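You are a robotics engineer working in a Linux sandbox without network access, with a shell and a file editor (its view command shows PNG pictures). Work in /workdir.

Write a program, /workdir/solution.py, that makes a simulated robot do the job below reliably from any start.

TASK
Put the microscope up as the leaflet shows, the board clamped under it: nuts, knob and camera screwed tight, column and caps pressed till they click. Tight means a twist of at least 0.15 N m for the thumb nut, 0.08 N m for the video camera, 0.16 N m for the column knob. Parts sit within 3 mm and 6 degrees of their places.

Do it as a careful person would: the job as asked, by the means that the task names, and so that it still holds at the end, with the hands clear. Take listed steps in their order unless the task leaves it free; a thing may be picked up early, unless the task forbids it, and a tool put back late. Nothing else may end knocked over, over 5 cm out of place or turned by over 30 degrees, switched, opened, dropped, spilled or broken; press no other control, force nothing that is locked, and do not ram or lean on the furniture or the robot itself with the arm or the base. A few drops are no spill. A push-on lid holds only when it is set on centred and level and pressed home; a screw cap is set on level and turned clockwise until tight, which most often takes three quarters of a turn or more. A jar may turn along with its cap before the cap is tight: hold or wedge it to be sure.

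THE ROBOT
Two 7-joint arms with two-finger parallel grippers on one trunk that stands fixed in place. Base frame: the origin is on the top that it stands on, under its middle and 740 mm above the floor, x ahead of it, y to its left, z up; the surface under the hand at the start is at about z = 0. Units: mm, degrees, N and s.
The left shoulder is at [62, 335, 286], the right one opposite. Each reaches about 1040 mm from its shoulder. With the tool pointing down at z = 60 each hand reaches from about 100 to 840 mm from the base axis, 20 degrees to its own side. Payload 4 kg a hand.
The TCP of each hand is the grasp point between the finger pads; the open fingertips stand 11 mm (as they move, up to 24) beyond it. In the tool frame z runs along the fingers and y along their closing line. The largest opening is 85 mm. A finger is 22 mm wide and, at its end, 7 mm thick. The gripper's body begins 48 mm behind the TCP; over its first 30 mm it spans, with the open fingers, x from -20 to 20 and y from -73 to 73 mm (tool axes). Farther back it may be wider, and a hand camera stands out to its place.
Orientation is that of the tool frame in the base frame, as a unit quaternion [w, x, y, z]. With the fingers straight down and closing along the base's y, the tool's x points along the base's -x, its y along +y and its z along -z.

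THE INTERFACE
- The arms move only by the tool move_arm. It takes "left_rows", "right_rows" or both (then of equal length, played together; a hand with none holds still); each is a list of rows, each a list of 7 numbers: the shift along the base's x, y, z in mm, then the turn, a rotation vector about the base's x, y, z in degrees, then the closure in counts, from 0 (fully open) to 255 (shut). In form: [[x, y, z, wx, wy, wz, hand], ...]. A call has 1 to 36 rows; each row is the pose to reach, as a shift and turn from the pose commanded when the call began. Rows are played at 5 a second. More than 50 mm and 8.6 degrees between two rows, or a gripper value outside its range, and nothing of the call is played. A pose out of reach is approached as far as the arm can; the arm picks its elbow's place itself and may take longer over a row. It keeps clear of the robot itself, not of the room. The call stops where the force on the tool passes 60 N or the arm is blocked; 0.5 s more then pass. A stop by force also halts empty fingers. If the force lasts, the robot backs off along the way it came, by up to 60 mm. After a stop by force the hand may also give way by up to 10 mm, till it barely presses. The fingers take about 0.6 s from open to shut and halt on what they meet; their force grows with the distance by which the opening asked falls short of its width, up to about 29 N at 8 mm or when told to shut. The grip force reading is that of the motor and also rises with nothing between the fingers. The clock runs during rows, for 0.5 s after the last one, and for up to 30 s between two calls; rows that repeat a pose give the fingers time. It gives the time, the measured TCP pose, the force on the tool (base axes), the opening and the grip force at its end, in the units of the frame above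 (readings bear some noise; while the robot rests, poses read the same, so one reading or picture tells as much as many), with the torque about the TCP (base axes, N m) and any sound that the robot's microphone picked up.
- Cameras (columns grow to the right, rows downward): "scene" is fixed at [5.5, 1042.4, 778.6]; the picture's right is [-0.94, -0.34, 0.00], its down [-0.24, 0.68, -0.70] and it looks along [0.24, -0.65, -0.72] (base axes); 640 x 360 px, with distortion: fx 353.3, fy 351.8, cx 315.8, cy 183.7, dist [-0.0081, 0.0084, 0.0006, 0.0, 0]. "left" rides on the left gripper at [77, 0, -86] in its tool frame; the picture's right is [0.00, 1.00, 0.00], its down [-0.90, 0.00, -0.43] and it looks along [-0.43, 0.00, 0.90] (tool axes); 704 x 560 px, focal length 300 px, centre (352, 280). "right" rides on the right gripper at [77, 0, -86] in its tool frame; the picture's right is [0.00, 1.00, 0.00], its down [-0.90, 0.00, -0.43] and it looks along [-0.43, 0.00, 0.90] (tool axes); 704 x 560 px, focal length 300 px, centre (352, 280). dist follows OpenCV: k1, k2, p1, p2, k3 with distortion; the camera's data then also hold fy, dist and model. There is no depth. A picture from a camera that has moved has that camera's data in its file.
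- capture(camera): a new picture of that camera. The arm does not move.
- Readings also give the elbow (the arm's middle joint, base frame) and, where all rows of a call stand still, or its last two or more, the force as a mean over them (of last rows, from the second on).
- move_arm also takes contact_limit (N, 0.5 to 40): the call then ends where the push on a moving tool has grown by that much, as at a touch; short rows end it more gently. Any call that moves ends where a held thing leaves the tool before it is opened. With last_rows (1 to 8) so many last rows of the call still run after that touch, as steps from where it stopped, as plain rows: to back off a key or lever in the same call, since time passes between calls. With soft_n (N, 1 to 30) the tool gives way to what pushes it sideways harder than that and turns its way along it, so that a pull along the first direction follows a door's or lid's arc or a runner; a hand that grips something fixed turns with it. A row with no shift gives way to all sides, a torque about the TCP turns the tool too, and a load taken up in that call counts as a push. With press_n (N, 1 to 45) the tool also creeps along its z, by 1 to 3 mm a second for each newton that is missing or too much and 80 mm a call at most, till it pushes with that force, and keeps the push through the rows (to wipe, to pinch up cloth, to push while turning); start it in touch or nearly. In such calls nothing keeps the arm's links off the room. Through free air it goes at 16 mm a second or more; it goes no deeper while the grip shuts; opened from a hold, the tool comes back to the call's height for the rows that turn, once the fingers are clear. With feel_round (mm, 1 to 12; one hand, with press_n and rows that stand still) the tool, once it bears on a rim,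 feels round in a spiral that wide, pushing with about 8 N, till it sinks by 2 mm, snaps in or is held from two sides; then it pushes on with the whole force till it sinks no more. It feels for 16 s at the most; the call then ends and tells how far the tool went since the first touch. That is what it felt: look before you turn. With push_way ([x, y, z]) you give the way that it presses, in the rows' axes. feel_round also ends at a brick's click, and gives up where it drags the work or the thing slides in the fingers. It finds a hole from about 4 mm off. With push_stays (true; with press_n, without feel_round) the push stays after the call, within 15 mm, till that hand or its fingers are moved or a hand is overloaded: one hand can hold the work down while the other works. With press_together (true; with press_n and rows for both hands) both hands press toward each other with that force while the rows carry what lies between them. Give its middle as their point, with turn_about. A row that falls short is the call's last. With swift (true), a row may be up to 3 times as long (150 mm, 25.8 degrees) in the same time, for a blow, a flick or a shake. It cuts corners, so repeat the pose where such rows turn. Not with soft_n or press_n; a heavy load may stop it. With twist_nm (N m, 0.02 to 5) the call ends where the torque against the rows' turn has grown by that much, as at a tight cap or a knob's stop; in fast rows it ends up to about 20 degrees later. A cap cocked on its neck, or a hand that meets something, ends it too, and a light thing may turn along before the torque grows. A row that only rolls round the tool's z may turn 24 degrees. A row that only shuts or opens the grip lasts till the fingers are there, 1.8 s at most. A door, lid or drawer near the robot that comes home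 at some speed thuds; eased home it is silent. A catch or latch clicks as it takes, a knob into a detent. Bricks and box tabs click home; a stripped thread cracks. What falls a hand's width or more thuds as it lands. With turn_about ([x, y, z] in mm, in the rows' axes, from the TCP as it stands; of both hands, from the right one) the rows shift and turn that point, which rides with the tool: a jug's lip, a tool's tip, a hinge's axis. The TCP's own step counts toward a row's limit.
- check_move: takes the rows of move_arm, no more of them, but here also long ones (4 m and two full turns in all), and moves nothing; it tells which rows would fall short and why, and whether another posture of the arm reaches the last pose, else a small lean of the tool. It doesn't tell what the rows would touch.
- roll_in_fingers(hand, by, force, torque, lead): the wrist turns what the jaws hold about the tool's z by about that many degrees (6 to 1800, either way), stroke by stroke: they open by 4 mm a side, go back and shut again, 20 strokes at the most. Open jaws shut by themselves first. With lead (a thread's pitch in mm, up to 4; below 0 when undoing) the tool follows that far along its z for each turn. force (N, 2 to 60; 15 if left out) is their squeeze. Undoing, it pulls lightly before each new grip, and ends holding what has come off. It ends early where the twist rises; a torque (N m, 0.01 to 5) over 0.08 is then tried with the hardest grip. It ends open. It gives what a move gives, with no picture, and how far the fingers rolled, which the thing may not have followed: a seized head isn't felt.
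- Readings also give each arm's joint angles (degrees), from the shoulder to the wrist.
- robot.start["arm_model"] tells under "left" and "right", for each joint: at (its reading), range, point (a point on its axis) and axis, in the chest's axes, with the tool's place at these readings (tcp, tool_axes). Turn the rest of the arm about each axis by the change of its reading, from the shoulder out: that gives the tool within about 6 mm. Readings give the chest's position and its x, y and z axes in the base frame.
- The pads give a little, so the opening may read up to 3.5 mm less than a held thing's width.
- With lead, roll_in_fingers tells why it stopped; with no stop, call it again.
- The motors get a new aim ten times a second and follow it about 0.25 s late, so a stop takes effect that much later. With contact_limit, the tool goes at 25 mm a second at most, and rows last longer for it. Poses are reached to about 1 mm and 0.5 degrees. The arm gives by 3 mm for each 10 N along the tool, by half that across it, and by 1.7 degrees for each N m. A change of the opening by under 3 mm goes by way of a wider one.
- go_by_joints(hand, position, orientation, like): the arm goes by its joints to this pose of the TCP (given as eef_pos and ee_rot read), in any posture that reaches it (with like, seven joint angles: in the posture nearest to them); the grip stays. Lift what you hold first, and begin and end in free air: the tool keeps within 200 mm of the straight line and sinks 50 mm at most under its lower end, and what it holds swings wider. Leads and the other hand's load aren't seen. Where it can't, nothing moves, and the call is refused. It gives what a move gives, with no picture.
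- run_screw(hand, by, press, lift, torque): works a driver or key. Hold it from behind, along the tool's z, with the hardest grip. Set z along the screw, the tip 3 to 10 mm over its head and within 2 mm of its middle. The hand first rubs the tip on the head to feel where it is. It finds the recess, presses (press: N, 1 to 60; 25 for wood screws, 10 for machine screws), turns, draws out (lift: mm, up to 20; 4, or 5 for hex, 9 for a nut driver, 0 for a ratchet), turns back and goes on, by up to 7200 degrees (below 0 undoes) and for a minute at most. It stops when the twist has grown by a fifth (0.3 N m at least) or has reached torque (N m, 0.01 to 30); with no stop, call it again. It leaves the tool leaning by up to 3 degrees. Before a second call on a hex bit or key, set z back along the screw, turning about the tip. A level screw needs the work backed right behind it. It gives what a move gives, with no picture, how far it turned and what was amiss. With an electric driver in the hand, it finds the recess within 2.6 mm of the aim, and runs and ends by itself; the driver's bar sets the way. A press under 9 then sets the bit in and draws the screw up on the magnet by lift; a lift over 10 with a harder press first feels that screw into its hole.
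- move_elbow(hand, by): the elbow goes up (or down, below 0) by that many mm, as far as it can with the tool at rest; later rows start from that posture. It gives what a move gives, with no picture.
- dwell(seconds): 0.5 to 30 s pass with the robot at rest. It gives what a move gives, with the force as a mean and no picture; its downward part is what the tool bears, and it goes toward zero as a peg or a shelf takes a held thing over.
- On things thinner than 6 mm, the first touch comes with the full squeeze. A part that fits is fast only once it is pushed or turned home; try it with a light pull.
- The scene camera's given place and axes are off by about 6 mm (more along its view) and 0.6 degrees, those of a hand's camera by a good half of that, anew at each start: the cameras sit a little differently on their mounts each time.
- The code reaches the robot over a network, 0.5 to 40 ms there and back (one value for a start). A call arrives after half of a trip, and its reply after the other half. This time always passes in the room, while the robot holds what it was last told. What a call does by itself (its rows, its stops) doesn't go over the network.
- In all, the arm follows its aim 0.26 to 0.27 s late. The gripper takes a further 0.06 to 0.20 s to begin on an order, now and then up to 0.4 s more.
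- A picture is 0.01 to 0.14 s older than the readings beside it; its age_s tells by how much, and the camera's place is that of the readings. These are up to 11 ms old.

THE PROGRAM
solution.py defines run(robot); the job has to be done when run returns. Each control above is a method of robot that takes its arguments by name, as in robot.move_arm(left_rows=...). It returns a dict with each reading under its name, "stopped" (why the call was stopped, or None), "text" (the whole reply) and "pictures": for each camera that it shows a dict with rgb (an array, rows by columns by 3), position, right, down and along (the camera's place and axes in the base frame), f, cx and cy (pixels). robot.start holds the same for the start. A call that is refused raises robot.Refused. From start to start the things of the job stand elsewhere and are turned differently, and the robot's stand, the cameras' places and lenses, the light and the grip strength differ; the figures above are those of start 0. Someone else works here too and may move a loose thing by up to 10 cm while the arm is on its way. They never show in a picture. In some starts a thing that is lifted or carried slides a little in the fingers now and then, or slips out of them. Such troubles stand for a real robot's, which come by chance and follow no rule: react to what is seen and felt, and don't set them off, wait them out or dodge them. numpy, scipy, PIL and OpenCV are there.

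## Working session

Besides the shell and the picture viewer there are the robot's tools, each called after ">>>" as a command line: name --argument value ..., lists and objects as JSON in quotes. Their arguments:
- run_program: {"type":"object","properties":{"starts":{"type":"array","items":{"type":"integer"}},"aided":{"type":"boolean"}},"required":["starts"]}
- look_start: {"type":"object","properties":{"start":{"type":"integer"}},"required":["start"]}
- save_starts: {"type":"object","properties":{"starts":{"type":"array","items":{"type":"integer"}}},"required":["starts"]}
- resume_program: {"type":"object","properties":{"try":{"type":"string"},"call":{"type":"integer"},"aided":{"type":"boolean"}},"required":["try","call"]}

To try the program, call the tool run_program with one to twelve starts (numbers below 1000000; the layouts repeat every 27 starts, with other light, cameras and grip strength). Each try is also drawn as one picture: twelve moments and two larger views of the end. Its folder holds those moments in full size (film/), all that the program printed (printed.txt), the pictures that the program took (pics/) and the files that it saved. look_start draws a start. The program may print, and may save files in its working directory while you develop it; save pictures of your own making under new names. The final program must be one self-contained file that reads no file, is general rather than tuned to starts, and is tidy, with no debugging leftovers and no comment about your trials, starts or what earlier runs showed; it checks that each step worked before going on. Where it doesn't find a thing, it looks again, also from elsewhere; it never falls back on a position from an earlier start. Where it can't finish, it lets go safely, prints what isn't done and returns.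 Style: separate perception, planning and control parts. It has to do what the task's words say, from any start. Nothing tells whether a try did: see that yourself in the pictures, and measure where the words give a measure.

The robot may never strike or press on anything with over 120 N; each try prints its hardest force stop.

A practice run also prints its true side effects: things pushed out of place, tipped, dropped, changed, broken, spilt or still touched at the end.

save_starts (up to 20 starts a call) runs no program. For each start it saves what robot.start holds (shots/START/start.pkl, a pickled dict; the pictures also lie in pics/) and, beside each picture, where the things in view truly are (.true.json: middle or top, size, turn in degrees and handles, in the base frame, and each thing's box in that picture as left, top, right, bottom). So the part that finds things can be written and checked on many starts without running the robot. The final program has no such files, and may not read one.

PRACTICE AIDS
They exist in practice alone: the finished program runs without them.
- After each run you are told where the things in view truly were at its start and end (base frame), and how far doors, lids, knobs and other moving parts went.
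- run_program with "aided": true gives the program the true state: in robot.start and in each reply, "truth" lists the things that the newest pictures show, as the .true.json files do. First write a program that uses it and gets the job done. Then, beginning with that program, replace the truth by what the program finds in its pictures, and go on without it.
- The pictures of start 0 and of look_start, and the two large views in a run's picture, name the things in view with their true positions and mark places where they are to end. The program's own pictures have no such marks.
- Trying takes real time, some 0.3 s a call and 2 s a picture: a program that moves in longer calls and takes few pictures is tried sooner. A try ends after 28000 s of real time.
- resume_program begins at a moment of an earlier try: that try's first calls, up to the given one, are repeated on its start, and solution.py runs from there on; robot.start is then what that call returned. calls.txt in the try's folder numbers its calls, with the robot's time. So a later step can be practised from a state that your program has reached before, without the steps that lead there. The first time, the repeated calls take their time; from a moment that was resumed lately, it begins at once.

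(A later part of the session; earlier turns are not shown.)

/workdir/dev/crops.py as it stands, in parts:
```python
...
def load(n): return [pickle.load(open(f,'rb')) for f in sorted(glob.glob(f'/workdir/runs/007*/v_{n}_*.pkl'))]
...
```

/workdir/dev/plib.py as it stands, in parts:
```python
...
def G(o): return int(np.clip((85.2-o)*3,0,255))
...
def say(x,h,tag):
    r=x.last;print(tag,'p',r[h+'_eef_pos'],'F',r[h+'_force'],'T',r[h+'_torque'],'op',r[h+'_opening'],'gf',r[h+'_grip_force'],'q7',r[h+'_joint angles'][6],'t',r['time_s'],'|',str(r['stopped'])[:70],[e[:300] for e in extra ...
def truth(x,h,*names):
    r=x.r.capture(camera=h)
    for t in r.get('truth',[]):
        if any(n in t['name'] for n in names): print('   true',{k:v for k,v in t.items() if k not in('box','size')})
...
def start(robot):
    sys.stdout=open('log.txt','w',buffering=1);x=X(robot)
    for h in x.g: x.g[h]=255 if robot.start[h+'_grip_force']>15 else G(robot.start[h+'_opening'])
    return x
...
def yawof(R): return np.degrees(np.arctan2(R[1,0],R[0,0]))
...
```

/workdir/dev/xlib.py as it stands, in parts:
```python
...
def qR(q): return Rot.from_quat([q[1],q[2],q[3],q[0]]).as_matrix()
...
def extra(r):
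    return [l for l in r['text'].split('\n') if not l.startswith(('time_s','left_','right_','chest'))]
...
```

>>> resume_program --try "010_start7" --call 120 --aided true

```text
start 7: the program ran to its end; ended at 661 s after 214 calls; force stops 1, the hardest at 60 N; side effects: none; picture: runs/012_start7/film.png
truly, at the start (base frame, mm): microscope foot middle [217.0, 94.0, 20.0], turned 90.0 degrees; stage plate middle [220.0, 302.0, 6.0], turned 11.0 degrees; logic board middle [265.0, 413.0, 15.0], turned -60.0 degrees; board clamp middle [357.0, 351.0, 5.0], turned 46.0 degrees; column spacer middle [319.0, 299.0, 12.0], turned 175.0 degrees; column spacer middle [131.0, 452.0, 12.0], turned -117.0 degrees; ring light middle [250.0, -111.0, 12.0], turned -84.0 degrees; lens arm middle [111.0, -80.0, 15.0], turned -94.0 degrees; zoom lens middle [358.0, -274.0, 38.0], turned -115.0 degrees; screen bracket middle [372.0, -64.0, 10.0], turned -87.0 degrees; small screen middle [458.0, -220.0, 55.0], turned -95.0 degrees; side lamp middle [403.0, 183.0, 9.0], turned -125.0 degrees; side lamp middle [512.0, -159.0, 8.0], turned -179.0 degrees; thumb nut middle [337.0, 67.0, 7.0], turned 46.0 degrees; dimmer cap middle [426.0, 544.0, 8.0], turned -76.0 degrees; thumb nut middle [462.0, 264.0, 7.0], turned 73.0 degrees
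truly, at the end (base frame, mm): microscope foot middle [169.0, 64.0, 20.0], turned 118.0 degrees; stage plate middle [220.0, 303.0, 6.0], turned 11.0 degrees; logic board middle [265.0, 413.0, 15.0], turned -60.0 degrees; board clamp middle [357.0, 351.0, 5.0], turned 46.0 degrees; column spacer middle [121.0, 39.0, 56.0], turned -62.0 degrees; board clamp middle [216.0, 513.0, 5.0], turned -112.0 degrees; column spacer middle [131.0, 452.0, 12.0], turned -117.0 degrees; ring light middle [250.0, -111.0, 12.0], turned -84.0 degrees; lens arm middle [156.0, 57.0, 84.0], turned 118.0 degrees; zoom lens middle [183.0, 72.0, 90.0], turned 64.0 degrees; screen bracket middle [372.0, -64.0, 10.0], turned -87.0 degrees; small screen middle [458.0, -220.0, 55.0], turned -95.0 degrees; side lamp middle [403.0, 183.0, 9.0], turned -125.0 degrees; side lamp middle [512.0, -159.0, 8.0], turned -179.0 degrees; thumb nut middle [337.0, 67.0, 7.0], turned 46.0 degrees; dimmer cap middle [426.0, 544.0, 8.0], turned -76.0 degrees
```

```bash
cd /workdir && cat $(ls -d runs/* | tail -1)/log.txt | sed "s/'name': 'zoom lens', //; s/stopped in//; s/(right hand)//;s/| None \[\] \[\]//" | grep -v "^press25\|^press4"
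```

```text
back p [233.5, 94.5, 168.4] F [0.5, -0.6, 0.2] T [-0.01, -0.02, 0.0] op 52.4 gf 0.0 q7 56.8 t 201.7 
stroke tw 0.08 tot 260 p [233.3, 95.5, 158.5] F [-3.9, -4.4, 21.6] T [-0.07, 0.31, -0.01] op 41.8 gf 29.8 q7 -159.3 t 211.7 
back p [232.5, 92.9, 156.8] F [0.6, -0.7, -0.1] T [-0.01, -0.04, -0.02] op 51.4 gf 0.0 q7 46.9 t 218.8 
stroke tw 0.08 tot 520 p [233.0, 93.9, 145.7] F [-2.2, -4.4, 23.9] T [-0.11, 0.43, 0.01] op 41.1 gf 29.4 q7 -171.2 t 228.6 
back p [232.2, 93.4, 156.2] F [0.1, 0.4, -1.2] T [-0.05, 0.02, 0.02] op 52.1 gf 0.1 q7 49.8 t 235.4 
stroke tw 0.08 tot 780 p [233.6, 93.6, 142.3] F [-0.8, -5.1, 21.2] T [-0.12, 0.41, 0.05] op 40.6 gf 27.4 q7 -166.2 t 245.4 
back p [230.6, 94.2, 155.6] F [-0.2, -0.2, 0.1] T [0.0, -0.01, 0.04] op 52.2 gf 0.1 q7 53.1 t 252.2 
stroke tw 0.08 tot 1040 p [233.3, 94.1, 144.6] F [-1.6, -6.6, 22.4] T [-0.09, 0.39, 0.02] op 41.5 gf 30.2 q7 -162.4 t 262.1 
back p [230.7, 95.1, 156.2] F [-0.5, -0.1, -0.2] T [-0.04, -0.01, -0.01] op 52.5 gf 0.0 q7 46.6 t 269.3 
stroke tw 0.08 tot 1062 p [231.0, 96.3, 153.8] F [0.0, -0.8, 0.1] T [0.03, -0.03, -0.01] op 41.3 gf 28.6 q7 27.1 t 273.9 |  row 2 : the torque grew by the amount asked; th [] []
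dwell p [231.1, 96.3, 153.8] F [0.0, -0.1, 0.7] T [0.06, -0.03, 0.01] op 41.3 gf 28.7 q7 27.1 t 275.4 
   true {'centre': [232.0, 95.0, 87.0], 'yaw': -114.0, 'tilt': 1, 'foot_top_z': [48.0, 125.0]}
stroke tw 0.10 tot 1071 p [232.6, 94.4, 165.9] F [-0.1, -0.7, 0.4] T [-0.03, 0.02, -0.02] op 41.8 gf 29.4 q7 20.0 t 281.9 |  row 3 : the torque grew by the amount asked; th [] []
dwell p [232.7, 94.4, 165.8] F [-0.5, 0.6, 0.5] T [0.06, 0.04, 0.02] op 41.8 gf 29.3 q7 20.0 t 283.5 
   true {'centre': [232.0, 94.0, 87.0], 'yaw': -112.0, 'tilt': 1, 'foot_top_z': [48.0, 125.0]}
stroke tw 0.13 tot 1076 p [232.7, 94.6, 167.1] F [0.1, -2.4, 2.0] T [-0.03, -0.01, 0.0] op 41.5 gf 29.9 q7 16.0 t 289.0 |  row 3 : the torque grew by the amount asked; th [] []
dwell p [232.7, 94.9, 167.1] F [-0.2, -1.4, 1.4] T [-0.03, 0.03, -0.03] op 41.5 gf 30.0 q7 16.0 t 290.5 
   true {'centre': [232.0, 94.0, 87.0], 'yaw': -113.0, 'tilt': 1, 'foot_top_z': [48.0, 125.0]}
stroke tw 0.16 tot 1084 p [232.6, 95.4, 166.6] F [-0.5, -0.3, 1.3] T [-0.04, 0.02, -0.02] op 41.2 gf 29.7 q7 8.8 t 296.8 |  row 3 : the torque grew by the amount asked; th [] []
dwell p [232.6, 95.6, 166.6] F [-0.5, -0.8, 1.1] T [-0.04, -0.01, 0.01] op 41.2 gf 29.9 q7 8.8 t 298.4 
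   true {'centre': [232.0, 94.0, 87.0], 'yaw': -121.0, 'tilt': 1, 'foot_top_z': [48.0, 125.0]}
stroke tw 0.20 tot 1184 p [233.7, 95.8, 161.0] F [0.6, -3.2, 23.7] T [-0.07, 0.06, 0.23] op 41.7 gf 29.8 q7 -75.0 t 310.7 
stroke tw 0.20 tot 1284 p [233.3, 94.5, 145.5] F [-0.6, -0.1, 23.6] T [-0.22, 0.4, 0.18] op 41.6 gf 28.1 q7 -155.4 t 325.4 
back p [232.9, 91.5, 155.4] F [-0.6, 0.8, 0.2] T [-0.01, -0.04, 0.03] op 51.9 gf 0.1 q7 50.3 t 332.6 
stroke tw 0.20 tot 1384 p [232.9, 94.2, 145.5] F [-0.1, -2.7, 23.4] T [0.02, 0.36, 0.2] op 41.6 gf 29.7 q7 -34.9 t 343.3 
stroke tw 0.20 tot 1483 p [231.3, 95.5, 147.1] F [-2.9, 1.6, 24.5] T [-0.26, 0.13, 0.19] op 41.6 gf 29.3 q7 -115.6 t 357.6 
back p [233.2, 88.5, 154.6] F [-0.3, 0.3, -0.2] T [0.03, -0.02, -0.01] op 52.5 gf 0.0 q7 45.6 t 363.6 
stroke tw 0.20 tot 1583 p [232.8, 91.4, 144.0] F [0.3, -0.8, 24.0] T [0.09, 0.32, 0.2] op 41.6 gf 28.1 q7 -41.9 t 374.3 
stroke tw 0.20 tot 1683 p [233.1, 94.1, 144.6] F [-2.1, 0.4, 21.0] T [-0.29, 0.16, 0.15] op 41.9 gf 29.0 q7 -122.7 t 387.4 
   true {'centre': [233.0, 93.0, 87.0], 'yaw': -6.0, 'tilt': 1, 'foot_top_z': [48.0, 125.0]}
picked p [218.1, -186.3, 31.8] F [0.1, -0.7, -0.1] T [-0.02, 0.0, 0.01] op 32.2 gf 30.3 q7 1.1 t 407.2 
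lifted p [217.3, -187.1, 71.4] F [-0.2, -0.1, -0.1] T [0.0, -0.02, -0.02] op 32.2 gf 29.9 q7 1.3 t 408.8 
knob p [163.4, 97.7, 205.7] F [0.6, 0.6, -0.1] T [-0.01, 0.03, 0.02] op 31.7 gf 30.2 q7 -1.5 t 418.6 |  row 6 : the force on the tool changed by as muc [] []
[162.85510868  97.19130905 202.50837215]
press8 p [160.6, 95.6, 205.5] F [0.9, -1.4, 7.7] T [-0.1, 0.05, -0.02] op 31.3 gf 29.3 q7 -3.5 t 435.7 | None ['the right tool went since the first touch: [-3.0, -1.9, -0.3]'] ['the right tool went since the first touch']
turn p [163.0, 93.9, 205.3] F [2.5, -6.1, 7.0] T [0.06, 0.06, 0.02] op 31.3 gf 29.5 q7 -36.7 t 437.7 
turn p [163.3, 91.1, 204.9] F [2.8, -12.2, 5.8] T [0.11, 0.02, 0.04] op 31.3 gf 30.0 q7 -71.9 t 439.6 
   true {'name': 'microscope foot', 'centre': [214.0, 92.0, 20.0], 'yaw': 90.0, 'tilt': 0, 'foot_top_z': [0.0, 40.0]}
back p [162.2, 92.9, 207.9] F [0.1, -0.6, 0.5] T [0.0, -0.01, -0.01] op 44.4 gf 0.0 q7 47.0 t 452.1 
stroke tw 0.10 tot 260 p [159.5, 93.8, 206.6] F [-4.0, 2.6, 3.1] T [0.11, -0.17, -0.03] op 31.7 gf 30.0 q7 -171.8 t 462.1 
back p [164.5, 92.3, 205.5] F [-0.9, -1.0, 0.9] T [0.07, -0.06, 0.02] op 44.5 gf 0.2 q7 40.1 t 469.0 
stroke tw 0.10 tot 520 p [158.7, 97.3, 205.8] F [-8.9, 9.4, 2.8] T [0.06, 0.01, -0.03] op 32.0 gf 29.8 q7 -176.3 t 480.0 
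back p [169.9, 87.8, 205.7] F [0.2, 1.1, 0.3] T [-0.03, 0.02, -0.02] op 44.4 gf 0.1 q7 39.6 t 487.2 
stroke tw 0.10 tot 537 p [168.7, 85.6, 205.7] F [0.5, -2.5, 0.3] T [0.03, -0.02, 0.07] op 31.1 gf 29.7 q7 24.4 t 491.1 |  row 2 : the torque grew by the amount asked; th [] []
dwell p [168.8, 85.5, 205.7] F [0.2, -0.5, -0.2] T [0.02, -0.04, 0.05] op 31.1 gf 30.2 q7 24.4 t 492.7 
   true {'name': 'microscope foot', 'centre': [212.0, 92.0, 20.0], 'yaw': 90.0, 'tilt': 0, 'foot_top_z': [0.0, 40.0]}
stroke tw 0.20 tot 637 p [155.1, 91.8, 208.1] F [-10.9, -6.7, 4.5] T [-0.09, 0.35, 0.05] op 31.6 gf 29.5 q7 -58.3 t 503.4 
stroke tw 0.20 tot 736 p [161.9, 92.5, 208.6] F [-11.9, -8.5, 4.8] T [-0.02, 0.25, 0.19] op 31.4 gf 30.5 q7 -138.9 t 516.3 
back p [171.9, 95.8, 208.4] F [-1.0, -0.8, -0.2] T [0.0, -0.04, 0.01] op 44.4 gf 0.1 q7 42.7 t 523.2 
stroke tw 0.20 tot 837 p [171.5, 95.8, 167.9] F [-0.1, -0.1, -0.2] T [0.0, -0.02, 0.01] op 0.1 gf 24.4 q7 -43.4 t 532.3 
stroke tw 0.20 tot 911 p [168.2, 92.8, 172.6] F [1.1, -0.1, -0.3] T [-0.02, 0.02, 0.03] op 0.0 gf 21.4 q7 -102.6 t 541.7 |  row 20 : the torque grew by the amount asked; t [] []
dwell p [168.3, 92.9, 172.6] F [0.4, 0.1, 1.2] T [-0.02, 0.02, 0.02] op 0.0 gf 20.7 q7 -102.7 t 543.3 
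   true {'name': 'microscope foot', 'centre': [192.0, 80.0, 20.0], 'yaw': 98.0, 'tilt': 0, 'foot_top_z': [0.0, 40.0]}
back p [161.6, 93.2, 207.4] F [-1.0, 0.2, 0.2] T [-0.05, 0.0, -0.01] op 43.7 gf 0.1 q7 38.4 t 548.8 
stroke tw 0.30 tot 1011 p [161.5, 92.9, 159.2] F [0.1, 0.3, -1.0] T [0.0, 0.01, 0.02] op 0.1 gf 22.1 q7 -49.1 t 557.0 
stroke tw 0.30 tot 1111 p [167.9, 93.0, 170.1] F [6.7, 3.0, 3.3] T [-0.16, 0.3, 0.08] op 0.1 gf 24.1 q7 -127.4 t 568.5 
back p [154.4, 89.9, 203.7] F [2.2, 1.8, 1.6] T [0.04, 0.08, 0.0] op 43.9 gf 0.1 q7 38.0 t 575.1 
stroke tw 0.30 tot 1211 p [153.2, 89.6, 154.2] F [-0.2, -0.1, -1.0] T [0.01, 0.02, 0.02] op 0.0 gf 22.8 q7 -48.9 t 583.4 
stroke tw 0.30 tot 1311 p [164.8, 92.7, 161.4] F [-1.3, 0.4, -0.4] T [0.02, 0.04, -0.01] op 0.0 gf 24.1 q7 -127.0 t 593.9 
back p [162.3, 90.2, 205.5] F [-0.3, 0.5, 0.1] T [-0.02, 0.01, -0.02] op 44.0 gf 0.1 q7 39.2 t 599.8 
stroke tw 0.30 tot 1412 p [163.3, 90.5, 185.1] F [1.4, -0.3, 4.6] T [-0.01, -0.01, 0.03] op 0.0 gf 24.4 q7 -46.2 t 608.2 
stroke tw 0.30 tot 1512 p [160.5, 92.9, 169.8] F [-0.8, 1.0, -0.1] T [0.01, -0.01, 0.0] op 0.2 gf 22.8 q7 -127.4 t 619.0 
back p [162.4, 92.6, 206.1] F [0.9, -0.1, 0.0] T [0.02, 0.01, -0.01] op 44.5 gf 0.0 q7 40.4 t 624.8 
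stroke tw 0.30 tot 1611 p [162.5, 92.7, 183.4] F [0.3, 0.0, 0.6] T [0.0, -0.02, 0.0] op 0.0 gf 23.9 q7 -44.5 t 633.1 
stroke tw 0.30 tot 1712 p [160.2, 93.7, 167.2] F [-0.3, 0.4, 0.3] T [0.03, -0.01, -0.01] op 0.0 gf 24.3 q7 -126.1 t 645.0 
back p [161.5, 91.5, 206.2] F [0.3, 0.0, 0.2] T [0.01, 0.04, 0.0] op 44.4 gf 0.2 q7 38.6 t 650.7 
stroke tw 0.30 tot 1812 p [161.7, 90.9, 182.8] F [0.3, -0.1, -0.2] T [-0.03, 0.02, 0.0] op 0.0 gf 24.8 q7 -47.2 t 658.9 
   true {'name': 'microscope foot', 'centre': [169.0, 65.0, 20.0], 'yaw': 118.0, 'tilt': 0, 'foot_top_z': [0.0, 40.0]}
```

```bash
cd /workdir
cat dev/xlib.py dev/plib.py > solution.py; cat >> solution.py <<'EOF'
def run(robot):
    x=start(robot);h='right'
    def m(tag,rows,**kw):
        r=x.last=robot.move_arm(right_rows=rows,**kw);R=qR(r[h+'_ee_rot'])
        print(tag,r[h+'_eef_pos'],'z',np.degrees(R[:2,2]).round(1),'yaw %.1f'%yawof(R),r[h+'_force'],r[h+'_torque'],r[h+'_opening'],np.round(r[h+'_joint angles']).astype(int),r['time_s'],[e for e in extra(r) if 'joints' not in e[:14]])
    def z(d,g,n=1): return [[0,0,d,0,0,0,g]]*n
    def ro(a,g,s=20): n=int(abs(a)/s);return [[0,0,0,0,0,a*k/n,g] for k in range(1,n+1)]
    o=G(52)
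    m('0',z(0,o));m('back',ro(140,o));m('still',z(0,o,2));m('close',z(0,255));m('press',z(0,255,8),press_n=18);m('still',z(0,255,3));m('open',z(0,o));m('still',z(0,o,3));m('+1',z(1,o));m('still',z(0,o,3));m('+8',z(8,o,2))
    m('close',z(0,255));m('-6',z(-6,255,3))
    for k in range(3): m('roll',ro(-50,255,8),twist_nm=.1)
    m('+6',z(6,255,2));m('open',z(0,o));m('back',ro(150,o,23)+ro(150,o)[-1:]) if 0 else m('back',ro(150,o))
    for by in (100,100,400):
        x.last=robot.roll_in_fingers(hand=h,by=by,lead=.8);say(x,h,'rif');m('still',z(0,G(x.last[h+'_opening']),2))
    m('back',ro(120,o));m('close',z(0,255))
    for k in range(4):
        m('pressroll',z(0,255,5)+ro(-140,255,7),press_n=17,twist_nm=.11);s=x.last['stopped'];m('ease',z(0,255,6),press_n=1);m('open',z(0,o));m('still',z(0,o,2))
        if s: break
        m('back',ro(140,o));m('close',z(0,255))
    m('close',z(0,255));m('pull',[z(k,255)[0] for k in(1,2,3,4,4,4,4,4)],contact_limit=4);truth(x,h,'zoom');m('down',[z(-k,255)[0] for k in range(1,8)],contact_limit=4);m('still',z(0,255,2));m('open',z(0,o))
EOF
```

```text
(no output)
```

>>> resume_program --try "010_start7" --call 120 --aided true

```text
start 7: the program ran to its end; ended at 336 s after 55 calls; force stops 0; side effects: none; picture: runs/013_start7/film.png
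truly, at the start (base frame, mm): microscope foot middle [217.0, 94.0, 20.0], turned 90.0 degrees; stage plate middle [220.0, 302.0, 6.0], turned 11.0 degrees; logic board middle [265.0, 413.0, 15.0], turned -60.0 degrees; board clamp middle [357.0, 351.0, 5.0], turned 46.0 degrees; column spacer middle [319.0, 299.0, 12.0], turned 175.0 degrees; column spacer middle [131.0, 452.0, 12.0], turned -117.0 degrees; ring light middle [250.0, -111.0, 12.0], turned -84.0 degrees; lens arm middle [111.0, -80.0, 15.0], turned -94.0 degrees; zoom lens middle [358.0, -274.0, 38.0], turned -115.0 degrees; screen bracket middle [372.0, -64.0, 10.0], turned -87.0 degrees; small screen middle [458.0, -220.0, 55.0], turned -95.0 degrees; side lamp middle [403.0, 183.0, 9.0], turned -125.0 degrees; side lamp middle [512.0, -159.0, 8.0], turned -179.0 degrees; thumb nut middle [337.0, 67.0, 7.0], turned 46.0 degrees; dimmer cap middle [426.0, 544.0, 8.0], turned -76.0 degrees; thumb nut middle [462.0, 264.0, 7.0], turned 73.0 degrees
truly, at the end (base frame, mm): microscope foot middle [217.0, 94.0, 20.0], turned 90.0 degrees; stage plate middle [220.0, 303.0, 6.0], turned 11.0 degrees; logic board middle [265.0, 413.0, 15.0], turned -60.0 degrees; board clamp middle [357.0, 351.0, 5.0], turned 46.0 degrees; column spacer middle [162.0, 94.0, 56.0], turned -90.0 degrees; board clamp middle [216.0, 513.0, 5.0], turned -112.0 degrees; column spacer middle [131.0, 452.0, 12.0], turned -117.0 degrees; ring light middle [250.0, -111.0, 12.0], turned -84.0 degrees; lens arm middle [201.0, 94.0, 83.0], turned 90.0 degrees; zoom lens middle [231.0, 95.0, 87.0], turned -68.0 degrees; screen bracket middle [372.0, -64.0, 10.0], turned -87.0 degrees; small screen middle [458.0, -220.0, 55.0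], turned -95.0 degrees; side lamp middle [403.0, 183.0, 9.0], turned -125.0 degrees; side lamp middle [512.0, -159.0, 8.0], turned -179.0 degrees; thumb nut middle [337.0, 67.0, 7.0], turned 46.0 degrees; dimmer cap middle [426.0, 544.0, 8.0], turned -76.0 degrees
```

```bash
cd /workdir && cat $(ls -d runs/* | tail -1)/log.txt | cut -c1-420
```

```text
0 [232.9, 93.9, 168.2] z [-0.2  0.1] yaw 0.1 [-0.6, 0.2, -0.3] [0.01, -0.01, -0.02] 52.4 [ 68  28   1  96  -1  55 -67] 197.8 []
back [233.2, 94.8, 169.3] z [0.1 0.2] yaw 140.0 [0.1, 0.4, 1.0] [0.01, 0.02, 0.01] 52.4 [ 28  49 -72  95  49  73  30] 200.3 []
still [232.9, 94.5, 169.1] z [-0.1  0.1] yaw 139.8 [0.1, 0.5, 1.1] [-0.01, 0.0, 0.02] 52.4 [ 28  49 -72  95  49  73  30] 201.2 []
close [232.9, 94.5, 169.2] z [0.  0.1] yaw 139.8 [0.0, 0.2, 0.6] [-0.01, -0.03, 0.0] 41.8 [ 28  49 -72  95  49  73  30] 202.9 []
press [233.0, 94.9, 168.9] z [ 0.1 -0. ] yaw 139.8 [-0.2, -4.6, 17.3] [-0.28, 0.13, 0.04] 41.8 [ 29  49 -72  95  49  73  30] 205.0 []
still [233.0, 94.9, 168.8] z [ 0.1 -0. ] yaw 139.8 [-0.4, -3.5, 18.1] [-0.23, 0.13, 0.0] 41.8 [ 29  49 -72  95  49  73  30] 206.2 []
open [232.8, 94.6, 169.1] z [0.  0.1] yaw 139.8 [-0.4, -0.3, -0.3] [0.0, 0.0, 0.02] 51.5 [ 29  49 -72  95  49  73  30] 208.1 []
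still [232.8, 94.6, 169.1] z [0.  0.1] yaw 139.8 [0.9, 0.1, -0.1] [0.03, 0.01, -0.01] 51.5 [ 29  49 -72  95  49  73  30] 209.2 []
+1 [232.2, 94.4, 160.8] z [0.  0.1] yaw 139.8 [0.1, 0.9, 0.2] [-0.02, 0.03, -0.03] 51.5 [ 29  50 -71  96  49  72  29] 210.1 []
still [232.3, 94.2, 161.1] z [0.  0.1] yaw 139.8 [0.0, -0.3, 0.2] [0.0, 0.0, -0.01] 51.5 [ 29  50 -71  96  49  72  29] 211.3 []
+8 [232.2, 94.7, 169.3] z [0.  0.1] yaw 139.8 [-0.2, 0.5, 0.2] [0.02, -0.04, -0.02] 51.5 [ 29  49 -72  95  49  73  30] 212.2 []
close [232.2, 94.8, 169.5] z [0.  0.1] yaw 140.0 [0.4, -0.1, 0.6] [-0.02, 0.01, 0.02] 41.8 [ 29  49 -72  95  49  73  30] 213.7 []
-6 [232.3, 95.1, 169.3] z [0. 0.] yaw 140.0 [0.1, -2.6, 12.7] [-0.19, 0.11, 0.03] 41.8 [ 29  49 -72  95  48  73  30] 214.8 []
roll [232.9, 95.3, 169.0] z [-0.1  0.2] yaw 90.2 [0.0, -1.9, 14.1] [-0.14, 0.27, 0.02] 41.8 [ 32  42 -60  95  39  66 -12] 216.6 []
roll [233.5, 95.1, 168.9] z [0.2 0.1] yaw 40.0 [0.2, -1.9, 12.9] [-0.13, 0.05, 0.03] 41.8 [ 38  37 -47  95  30  61 -54] 218.3 []
roll [233.7, 94.8, 168.6] z [ 0.1 -0.4] yaw -10.0 [0.1, -3.3, 12.2] [-0.25, -0.08, 0.04] 41.8 [ 46  33 -34  95  21  59 -96] 220.1 []
+6 [233.3, 94.6, 168.9] z [ 0.1 -0.2] yaw -10.0 [1.9, -0.5, -0.4] [-0.03, -0.17, -0.01] 41.8 [ 46  33 -34  95  21  59 -96] 221.0 []
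open [233.0, 94.5, 168.9] z [ 0.1 -0.2] yaw -10.0 [-0.2, -0.3, -0.4] [-0.03, 0.0, 0.01] 52.9 [ 46  33 -34  95  21  59 -96] 222.0 []
back [233.4, 93.9, 168.7] z [-0.   0.3] yaw 140.0 [-0.1, -0.7, -0.6] [0.01, 0.03, -0.01] 52.9 [ 27  56 -82  95  56  80  24] 224.8 []
rif p [231.8, 93.9, 168.5] F [0.1, -0.1, 0.5] T [-0.02, 0.02, 0.02] op 61.1 gf 0.1 q7 -48.5 t 232.5 | None ['fingers rolled: 100.0', 'strokes: 2'] ['fingers rolled', 'strokes']
still [231.8, 93.9, 168.5] z [-0.1  0.1] yaw 40.0 [-0.2, 1.5, 0.6] [0.0, -0.01, -0.02] 61.1 [ 43  34 -38  95  23  59 -48] 233.5 []
rif p [232.0, 93.9, 169.7] F [0.1, 0.5, -0.3] T [0.01, -0.02, 0.0] op 61.1 gf 0.1 q7 -128.6 t 241.2 | None ['fingers rolled: 100.0', 'strokes: 2'] ['fingers rolled', 'strokes']
still [232.0, 93.8, 169.6] z [-0.1  0.2] yaw -60.1 [0.4, 0.9, -0.1] [-0.02, 0.02, 0.0] 61.1 [  66   28   -2   96    1   55 -129] 242.1 []
rif p [231.2, 92.5, 169.6] F [0.9, -0.6, -0.3] T [0.0, 0.0, -0.01] op 61.5 gf 0.1 q7 -158.1 t 275.7 | None ['fingers rolled: 400.0', 'strokes: 3'] ['fingers rolled', 'strokes']
still [231.2, 92.5, 169.5] z [-0.2 -0.1] yaw -100.1 [0.0, -0.2, 0.7] [0.0, -0.01, 0.04] 61.5 [  80   28   18   97  -10   56 -158] 276.7 []
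back [231.1, 92.8, 169.7] z [0.2 0. ] yaw 19.9 [-0.5, 0.6, -0.3] [0.0, -0.01, -0.02] 52.7 [ 30  47 -68  95  46  71 -88] 278.8 []
close [231.1, 92.8, 170.0] z [0.3 0.1] yaw 20.1 [0.1, 0.4, -0.6] [0.0, 0.03, 0.0] 41.1 [ 29  47 -68  95  46  71 -88] 280.2 []
pressroll [233.8, 94.7, 168.8] z [-0.1  0.4] yaw -120.0 [1.9, -0.6, 16.2] [-0.13, 0.06, 0.02] 41.1 [  81   29   20   97  -12   56 -177] 285.8 []
ease [233.1, 94.4, 169.2] z [0.2 0.4] yaw -120.2 [2.7, 1.3, 1.3] [0.11, -0.19, -0.03] 41.1 [  82   29   21   97  -12   56 -177] 287.5 []
open [231.0, 92.8, 168.2] z [ 0.1 -0.2] yaw -120.1 [-0.3, 0.1, 0.2] [-0.02, 0.02, 0.03] 52.5 [  84   29   23   97  -13   57 -176] 288.7 []
still [230.6, 93.0, 168.1] z [ 0.1 -0.2] yaw -120.1 [0.6, 0.1, 0.3] [-0.01, -0.02, 0.02] 52.5 [  84   29   23   97  -13   56 -176] 289.6 []
back [231.8, 92.5, 168.3] z [0.2 0.2] yaw 20.2 [-0.1, 0.3, -0.6] [0.02, 0.02, -0.01] 52.5 [ 29  48 -71  95  48  72 -90] 292.0 []
close [230.9, 93.0, 167.3] z [0.2 0. ] yaw 20.2 [-0.4, 0.6, -1.1] [0.03, 0.0, 0.01] 41.6 [ 29  48 -70  95  48  72 -90] 293.7 []
pressroll [232.6, 94.0, 163.8] z [-0.1  0.2] yaw -119.7 [0.8, -4.2, 16.3] [-0.11, 0.03, 0.01] 41.6 [  81   29   20   98  -12   55 -177] 299.2 []
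ease [231.7, 93.4, 164.0] z [0.2 0.3] yaw -119.9 [3.1, 1.6, 1.5] [0.14, -0.12, -0.02] 41.6 [  82   29   21   98  -12   55 -177] 301.0 []
open [230.5, 92.8, 163.0] z [ 0.  -0.3] yaw -119.9 [-0.1, -0.4, 0.3] [-0.03, 0.02, 0.0] 52.3 [  84   29   23   98  -13   56 -176] 301.9 []
still [230.6, 92.8, 163.0] z [ 0.  -0.3] yaw -119.9 [-1.0, -0.3, -1.0] [-0.04, -0.02, -0.03] 52.3 [  84   29   23   98  -13   56 -176] 302.9 []
back [230.8, 93.0, 163.2] z [ 0.  -0.1] yaw 20.0 [-0.4, 0.8, 0.3] [0.0, 0.02, -0.01] 52.3 [ 29  49 -71  96  48  72 -90] 305.4 []
close [230.7, 93.2, 163.3] z [ 0.  -0.1] yaw 20.0 [-0.2, -0.3, 0.0] [0.0, 0.02, -0.01] 42.1 [ 29  49 -71  96  48  72 -90] 306.8 []
pressroll [233.2, 95.3, 162.2] z [0.1 0.5] yaw -120.1 [2.9, -0.6, 15.8] [0.0, 0.15, -0.01] 42.1 [  82   29   21   98  -12   55 -176] 312.4 []
ease [232.6, 94.1, 162.8] z [0.2 0.4] yaw -120.1 [2.0, 2.2, 1.1] [0.14, -0.09, -0.01] 42.1 [  82   29   21   98  -12   55 -176] 314.1 []
open [231.2, 93.2, 161.5] z [ 0.2 -0. ] yaw -120.2 [0.8, 0.8, 0.0] [-0.01, 0.0, 0.02] 51.8 [  84   30   23   98  -13   55 -176] 315.1 []
still [231.2, 93.1, 161.4] z [ 0.1 -0.1] yaw -120.2 [0.0, -0.4, -0.1] [0.0, -0.01, 0.01] 51.5 [  84   30   23   98  -13   55 -176] 316.0 []
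back [231.3, 93.4, 161.0] z [0.1 0.2] yaw 20.0 [0.1, 0.3, 0.1] [-0.02, -0.04, -0.01] 51.5 [ 29  49 -71  96  49  72 -91] 318.4 []
close [230.9, 93.3, 160.1] z [0.1 0.1] yaw 20.0 [-0.5, -0.4, -0.2] [0.01, 0.02, 0.0] 41.6 [ 29  49 -71  96  49  71 -91] 320.1 []
pressroll [232.5, 93.2, 157.3] z [-0.1 -0.2] yaw -78.1 [0.3, -0.4, 0.2] [0.02, 0.05, 0.02] 41.1 [  41   36  -41   96   27   58 -170] 324.7 ['stopped in row 20 (right hand): the torque grew by the amount asked; the commanded pose is now the measured one']
ease [232.5, 93.2, 157.3] z [-0.1 -0.2] yaw -78.1 [0.0, -0.1, 2.1] [0.01, 0.06, 0.02] 41.1 [  41   36  -41   96   27   59 -170] 326.5 []
open [232.5, 93.2, 157.2] z [-0.1 -0.2] yaw -78.1 [0.4, 1.0, -1.0] [-0.02, 0.02, -0.02] 52.3 [  41   36  -41   96   27   58 -170] 327.6 []
still [232.5, 93.2, 157.3] z [-0.1 -0.2] yaw -78.1 [-0.1, -1.0, -0.3] [0.02, -0.02, 0.0] 52.3 [  41   36  -41   96   27   58 -170] 328.6 []
close [232.7, 93.2, 157.4] z [-0.1 -0.2] yaw -78.1 [0.6, 0.3, -0.1] [-0.03, 0.03, -0.01] 41.5 [  41   36  -41   96   27   59 -170] 330.2 []
pull [232.8, 94.4, 161.3] z [-0.1 -0.2] yaw -78.1 [0.3, -0.8, -2.3] [-0.02, -0.03, 0.0] 41.5 [  45   34  -35   96   22   58 -166] 332.4 []
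   true {'name': 'zoom lens', 'centre': [232.0, 96.0, 91.0], 'yaw': -68.0, 'tilt': 1, 'foot_top_z': [52.0, 129.0]}
down [232.7, 93.6, 157.6] z [-0.1 -0.2] yaw -78.1 [-0.3, -0.1, 0.8] [-0.06, 0.01, 0.01] 41.5 [  47   33  -31   96   20   56 -163] 334.5 ["stopped in row 7 (right hand): the force on the tool changed by as much as was asked; the commanded pose now lies on the row's line, as far along as the tool got"]
still [232.8, 93.5, 157.6] z [-0.1 -0.2] yaw -78.1 [-0.5, 1.0, 0.9] [0.02, 0.05, -0.02] 41.5 [  47   33  -31   96   20   56 -163] 335.4 []
open [232.8, 93.5, 157.5] z [-0.1 -0.2] yaw -78.1 [-0.3, -0.4, 0.2] [0.0, 0.01, -0.01] 52.3 [  47   33  -31   96   20   56 -163] 336.4 []
```

```bash
cd /workdir
grep roll_in runs/008_start7/calls.txt; cat dev/xlib.py dev/plib.py > solution.py; cat >> solution.py <<'EOF'
def run(robot):
    x=start(robot);h='right'
    for t in (.08,.12,.15,.2,.25,.3,.4,.5,.7,1.):
        x.last=robot.roll_in_fingers(hand=h,by=600 if t<.1 else 90,lead=1,torque=t);say(x,h,f'roll {t}')
        print([u['yaw'] for u in robot.capture(camera=h)['truth'] if 'nut' in u['name']])
EOF
python - <<'EOF'
import json,glob,numpy as np
for s in range(27):
    th=[t for f in glob.glob(f'shots/{s}/pics/*.true.json') for t in json.load(open(f))['things'] if 'foot' in t['name']][0]
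    c=np.array(th['centre'][:2]);a=np.radians(th['yaw']);R=np.array([[np.cos(a),-np.sin(a)],[np.sin(a),np.cos(a)]])
    P=c+np.array([[42,-15],[-42,-15],[0,55],[0,-15]])@R.T
    print(s,c,th['yaw'],'L',np.hypot(*(P-[60,330]).T).round(),'R',np.hypot(*(P-[60,-330]).T).round())
EOF
```

```text
81 178.7 s roll_in_fingers
83 237.3 s roll_in_fingers
85 291.0 s roll_in_fingers
0 [308. 325.] -88.0 L [239. 234. 303. 233.] R [656. 734. 723. 695.]
1 [300. 671.] 180.0 L [407. 454. 373. 429.] R [1035. 1054.  976. 1044.]
2 [ 266. -186.] -92.0 L [589. 511. 580. 550.] R [216. 268. 297. 240.]
3 [ 310. -137.] -50.0 L [574. 492. 521. 533.] R [306. 302. 371. 301.]
4 [391. 355.] 95.0 L [349. 350. 277. 347.] R [805. 733. 734. 769.]
5 [178. 144.] 162.0 L [179. 246. 259. 211.] R [508. 502. 434. 503.]
6 [202. -75.] -129.0 L [441. 395. 477. 416.] R [254. 336. 288. 295.]
7 [217.  94.] 90.0 L [259. 327. 257. 292.] R [497. 419. 436. 458.]
8 [221. -46.] 73.0 L [389. 451. 376. 419.] R [371. 290. 319. 330.]
9 [ 329. -138.] -45.0 L [584. 504. 528. 544.] R [326. 311. 385. 316.]
10 [286. -91.] -100.0 L [503. 436. 514. 469.] R [286. 358. 362. 321.]
11 [285. -80.] -90.0 L [498. 424. 496. 461.] R [296. 360. 375. 326.]
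12 [330. 159.] 3.0 L [363. 296. 291. 329.] R [570. 524. 606. 546.]
13 [178.  11.] 1.0 L [370. 343. 289. 354.] R [364. 334. 413. 347.]
14 [255. 145.] 170.0 L [226. 298. 303. 261.] R [521. 538. 460. 528.]
15 [242. 350.] -64.0 L [189. 159. 236. 169.] R [663. 727. 741. 694.]
16 [ 250. -191.] -176.0 L [530. 554. 608. 540.] R [211. 279. 211. 244.]
17 [ 364. -135.] -179.0 L [521. 567. 603. 543.] R [335. 405. 336. 369.]
18 [307. 235.] -91.0 L [269. 239. 317. 251.] R [572. 650. 640. 611.]
19 [ 332. -155.] -40.0 L [601. 523. 539. 562.] R [325. 299. 376. 309.]
20 [226. 230.] 105.0 L [178. 235. 161. 204.] R [628. 557. 557. 592.]
21 [ 264. -166.] -68.0 L [578. 494. 539. 536.] R [238. 263. 315. 247.]
22 [ 358. -146.] -88.0 L [591. 518. 591. 554.] R [318. 361. 399. 337.]
23 [251. 432.] -169.0 L [183. 261. 207. 221.] R [783. 818. 736. 799.]
24 [285. 420.] -90.0 L [215. 248. 294. 228.] R [738. 819. 801. 779.]
25 [220. -41.] 6.0 L [432. 408. 352. 418.] R [345. 295. 377. 318.]
26 [173. 128.] 164.0 L [192. 254. 273. 221.] R [490. 487. 417. 487.]
```

>>> resume_program --try "008_start7" --call 83 --aided true

```text
start 7: the program ran to its end; ended at 414 s after 20 calls; force stops 0; side effects: none; picture: runs/014_start7/film.png
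truly, at the start (base frame, mm): microscope foot middle [217.0, 94.0, 20.0], turned 90.0 degrees; stage plate middle [220.0, 302.0, 6.0], turned 11.0 degrees; logic board middle [265.0, 413.0, 15.0], turned -60.0 degrees; board clamp middle [357.0, 351.0, 5.0], turned 46.0 degrees; column spacer middle [319.0, 299.0, 12.0], turned 175.0 degrees; column spacer middle [131.0, 452.0, 12.0], turned -117.0 degrees; ring light middle [250.0, -111.0, 12.0], turned -84.0 degrees; lens arm middle [111.0, -80.0, 15.0], turned -94.0 degrees; zoom lens middle [358.0, -274.0, 38.0], turned -115.0 degrees; screen bracket middle [372.0, -64.0, 10.0], turned -87.0 degrees; small screen middle [458.0, -220.0, 55.0], turned -95.0 degrees; side lamp middle [403.0, 183.0, 9.0], turned -125.0 degrees; side lamp middle [512.0, -159.0, 8.0], turned -179.0 degrees; thumb nut middle [337.0, 67.0, 7.0], turned 46.0 degrees; dimmer cap middle [426.0, 544.0, 8.0], turned -76.0 degrees; thumb nut middle [462.0, 264.0, 7.0], turned 73.0 degrees
truly, at the end (base frame, mm): microscope foot middle [217.0, 94.0, 20.0], turned 90.0 degrees; stage plate middle [232.0, 94.0, 20.0], turned 89.0 degrees; logic board middle [265.0, 413.0, 15.0], turned -60.0 degrees; board clamp middle [357.0, 351.0, 5.0], turned 46.0 degrees; column spacer middle [319.0, 299.0, 12.0], turned 175.0 degrees; board clamp middle [216.0, 513.0, 5.0], turned -112.0 degrees; ring light middle [250.0, -111.0, 12.0], turned -84.0 degrees; lens arm middle [111.0, -80.0, 15.0], turned -94.0 degrees; zoom lens middle [358.0, -274.0, 38.0], turned -115.0 degrees; screen bracket middle [372.0, -64.0, 10.0], turned -87.0 degrees; small screen middle [458.0, -220.0, 55.0], turned -95.0 degrees; side lamp middle [403.0, 183.0, 9.0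], turned -125.0 degrees; side lamp middle [512.0, -159.0, 8.0], turned -179.0 degrees; thumb nut middle [232.0, 52.0, 38.0], turned 46.0 degrees; dimmer cap middle [426.0, 544.0, 8.0], turned -76.0 degrees; thumb nut middle [462.0, 264.0, 7.0], turned 73.0 degrees
```

```bash
cd /workdir && cat $(ls -d runs/* | tail -1)/log.txt | cut -c1-330
```

```text
roll 0.08 p [231.5, 51.3, 61.9] F [-0.4, -0.1, 0.3] T [0.0, -0.02, 0.02] op 36.9 gf 0.0 q7 -91.2 t 290.2 | the twist at the wrist rose to the torque asked for ['fingers rolled: 526.0', 'strokes: 5'] ['fingers rolled', 'strokes']
[63.0, 73.0]
roll 0.12 p [231.4, 51.3, 61.9] F [0.0, 0.3, -0.2] T [0.0, -0.02, -0.01] op 36.9 gf 0.0 q7 -94.4 t 301.8 | the twist at the wrist rose to the torque asked for ['fingers rolled: 2.0', 'strokes: 2'] ['fingers rolled', 'strokes']
[57.0, 73.0]
roll 0.15 p [231.4, 51.4, 61.9] F [-0.4, 0.2, 0.4] T [0.01, 0.0, -0.03] op 36.9 gf 0.0 q7 -97.9 t 313.7 | the twist at the wrist rose to the torque asked for ['fingers rolled: 1.0', 'strokes: 2'] ['fingers rolled', 'strokes']
[53.0, 73.0]
roll 0.2 p [231.5, 51.3, 61.8] F [-0.1, 0.5, -0.2] T [0.02, 0.03, -0.01] op 37.7 gf 0.0 q7 -104.1 t 325.4 | the twist at the wrist rose to the torque asked for ['fingers rolled: 2.0', 'strokes: 2'] ['fingers rolled', 'strokes']
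[47.0, 73.0]
roll 0.25 p [231.8, 50.9, 61.8] F [-1.4, -0.1, 0.6] T [0.0, 0.0, 0.02] op 37.7 gf 0.0 q7 -105.6 t 337.0 | the twist at the wrist rose to the torque asked for ['fingers rolled: 1.0', 'strokes: 2'] ['fingers rolled', 'strokes']
[46.0, 73.0]
roll 0.3 p [232.1, 51.0, 61.9] F [-0.2, 0.9, 0.2] T [0.02, 0.0, 0.02] op 36.3 gf 0.0 q7 -107.6 t 348.6 | the twist at the wrist rose to the torque asked for ['fingers rolled: 1.0', 'strokes: 2'] ['fingers rolled', 'strokes']
[46.0, 73.0]
roll 0.4 p [231.7, 51.9, 61.9] F [0.4, 0.2, 0.1] T [-0.02, -0.01, 0.0] op 37.8 gf 0.1 q7 -130.2 t 364.7 | None ['fingers rolled: 90.0', 'strokes: 2'] ['fingers rolled', 'strokes']
[46.0, 73.0]
roll 0.5 p [231.8, 51.7, 62.2] F [-1.0, -0.7, 0.0] T [0.01, 0.0, 0.02] op 37.8 gf 0.1 q7 -153.0 t 379.3 | None ['fingers rolled: 90.0', 'strokes: 2'] ['fingers rolled', 'strokes']
[46.0, 73.0]
roll 0.7 p [232.4, 51.5, 62.7] F [0.5, 0.4, -0.5] T [0.04, 0.02, 0.02] op 37.8 gf 0.0 q7 -129.3 t 400.0 | None ['fingers rolled: 90.0', 'strokes: 2'] ['fingers rolled', 'strokes']
[46.0, 73.0]
roll 1.0 p [231.3, 50.6, 62.8] F [-0.4, 0.3, -0.1] T [-0.01, 0.0, 0.03] op 37.3 gf 0.0 q7 -152.2 t 414.0 | None ['fingers rolled: 90.0', 'strokes: 2'] ['fingers rolled', 'strokes']
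[46.0, 73.0]
```

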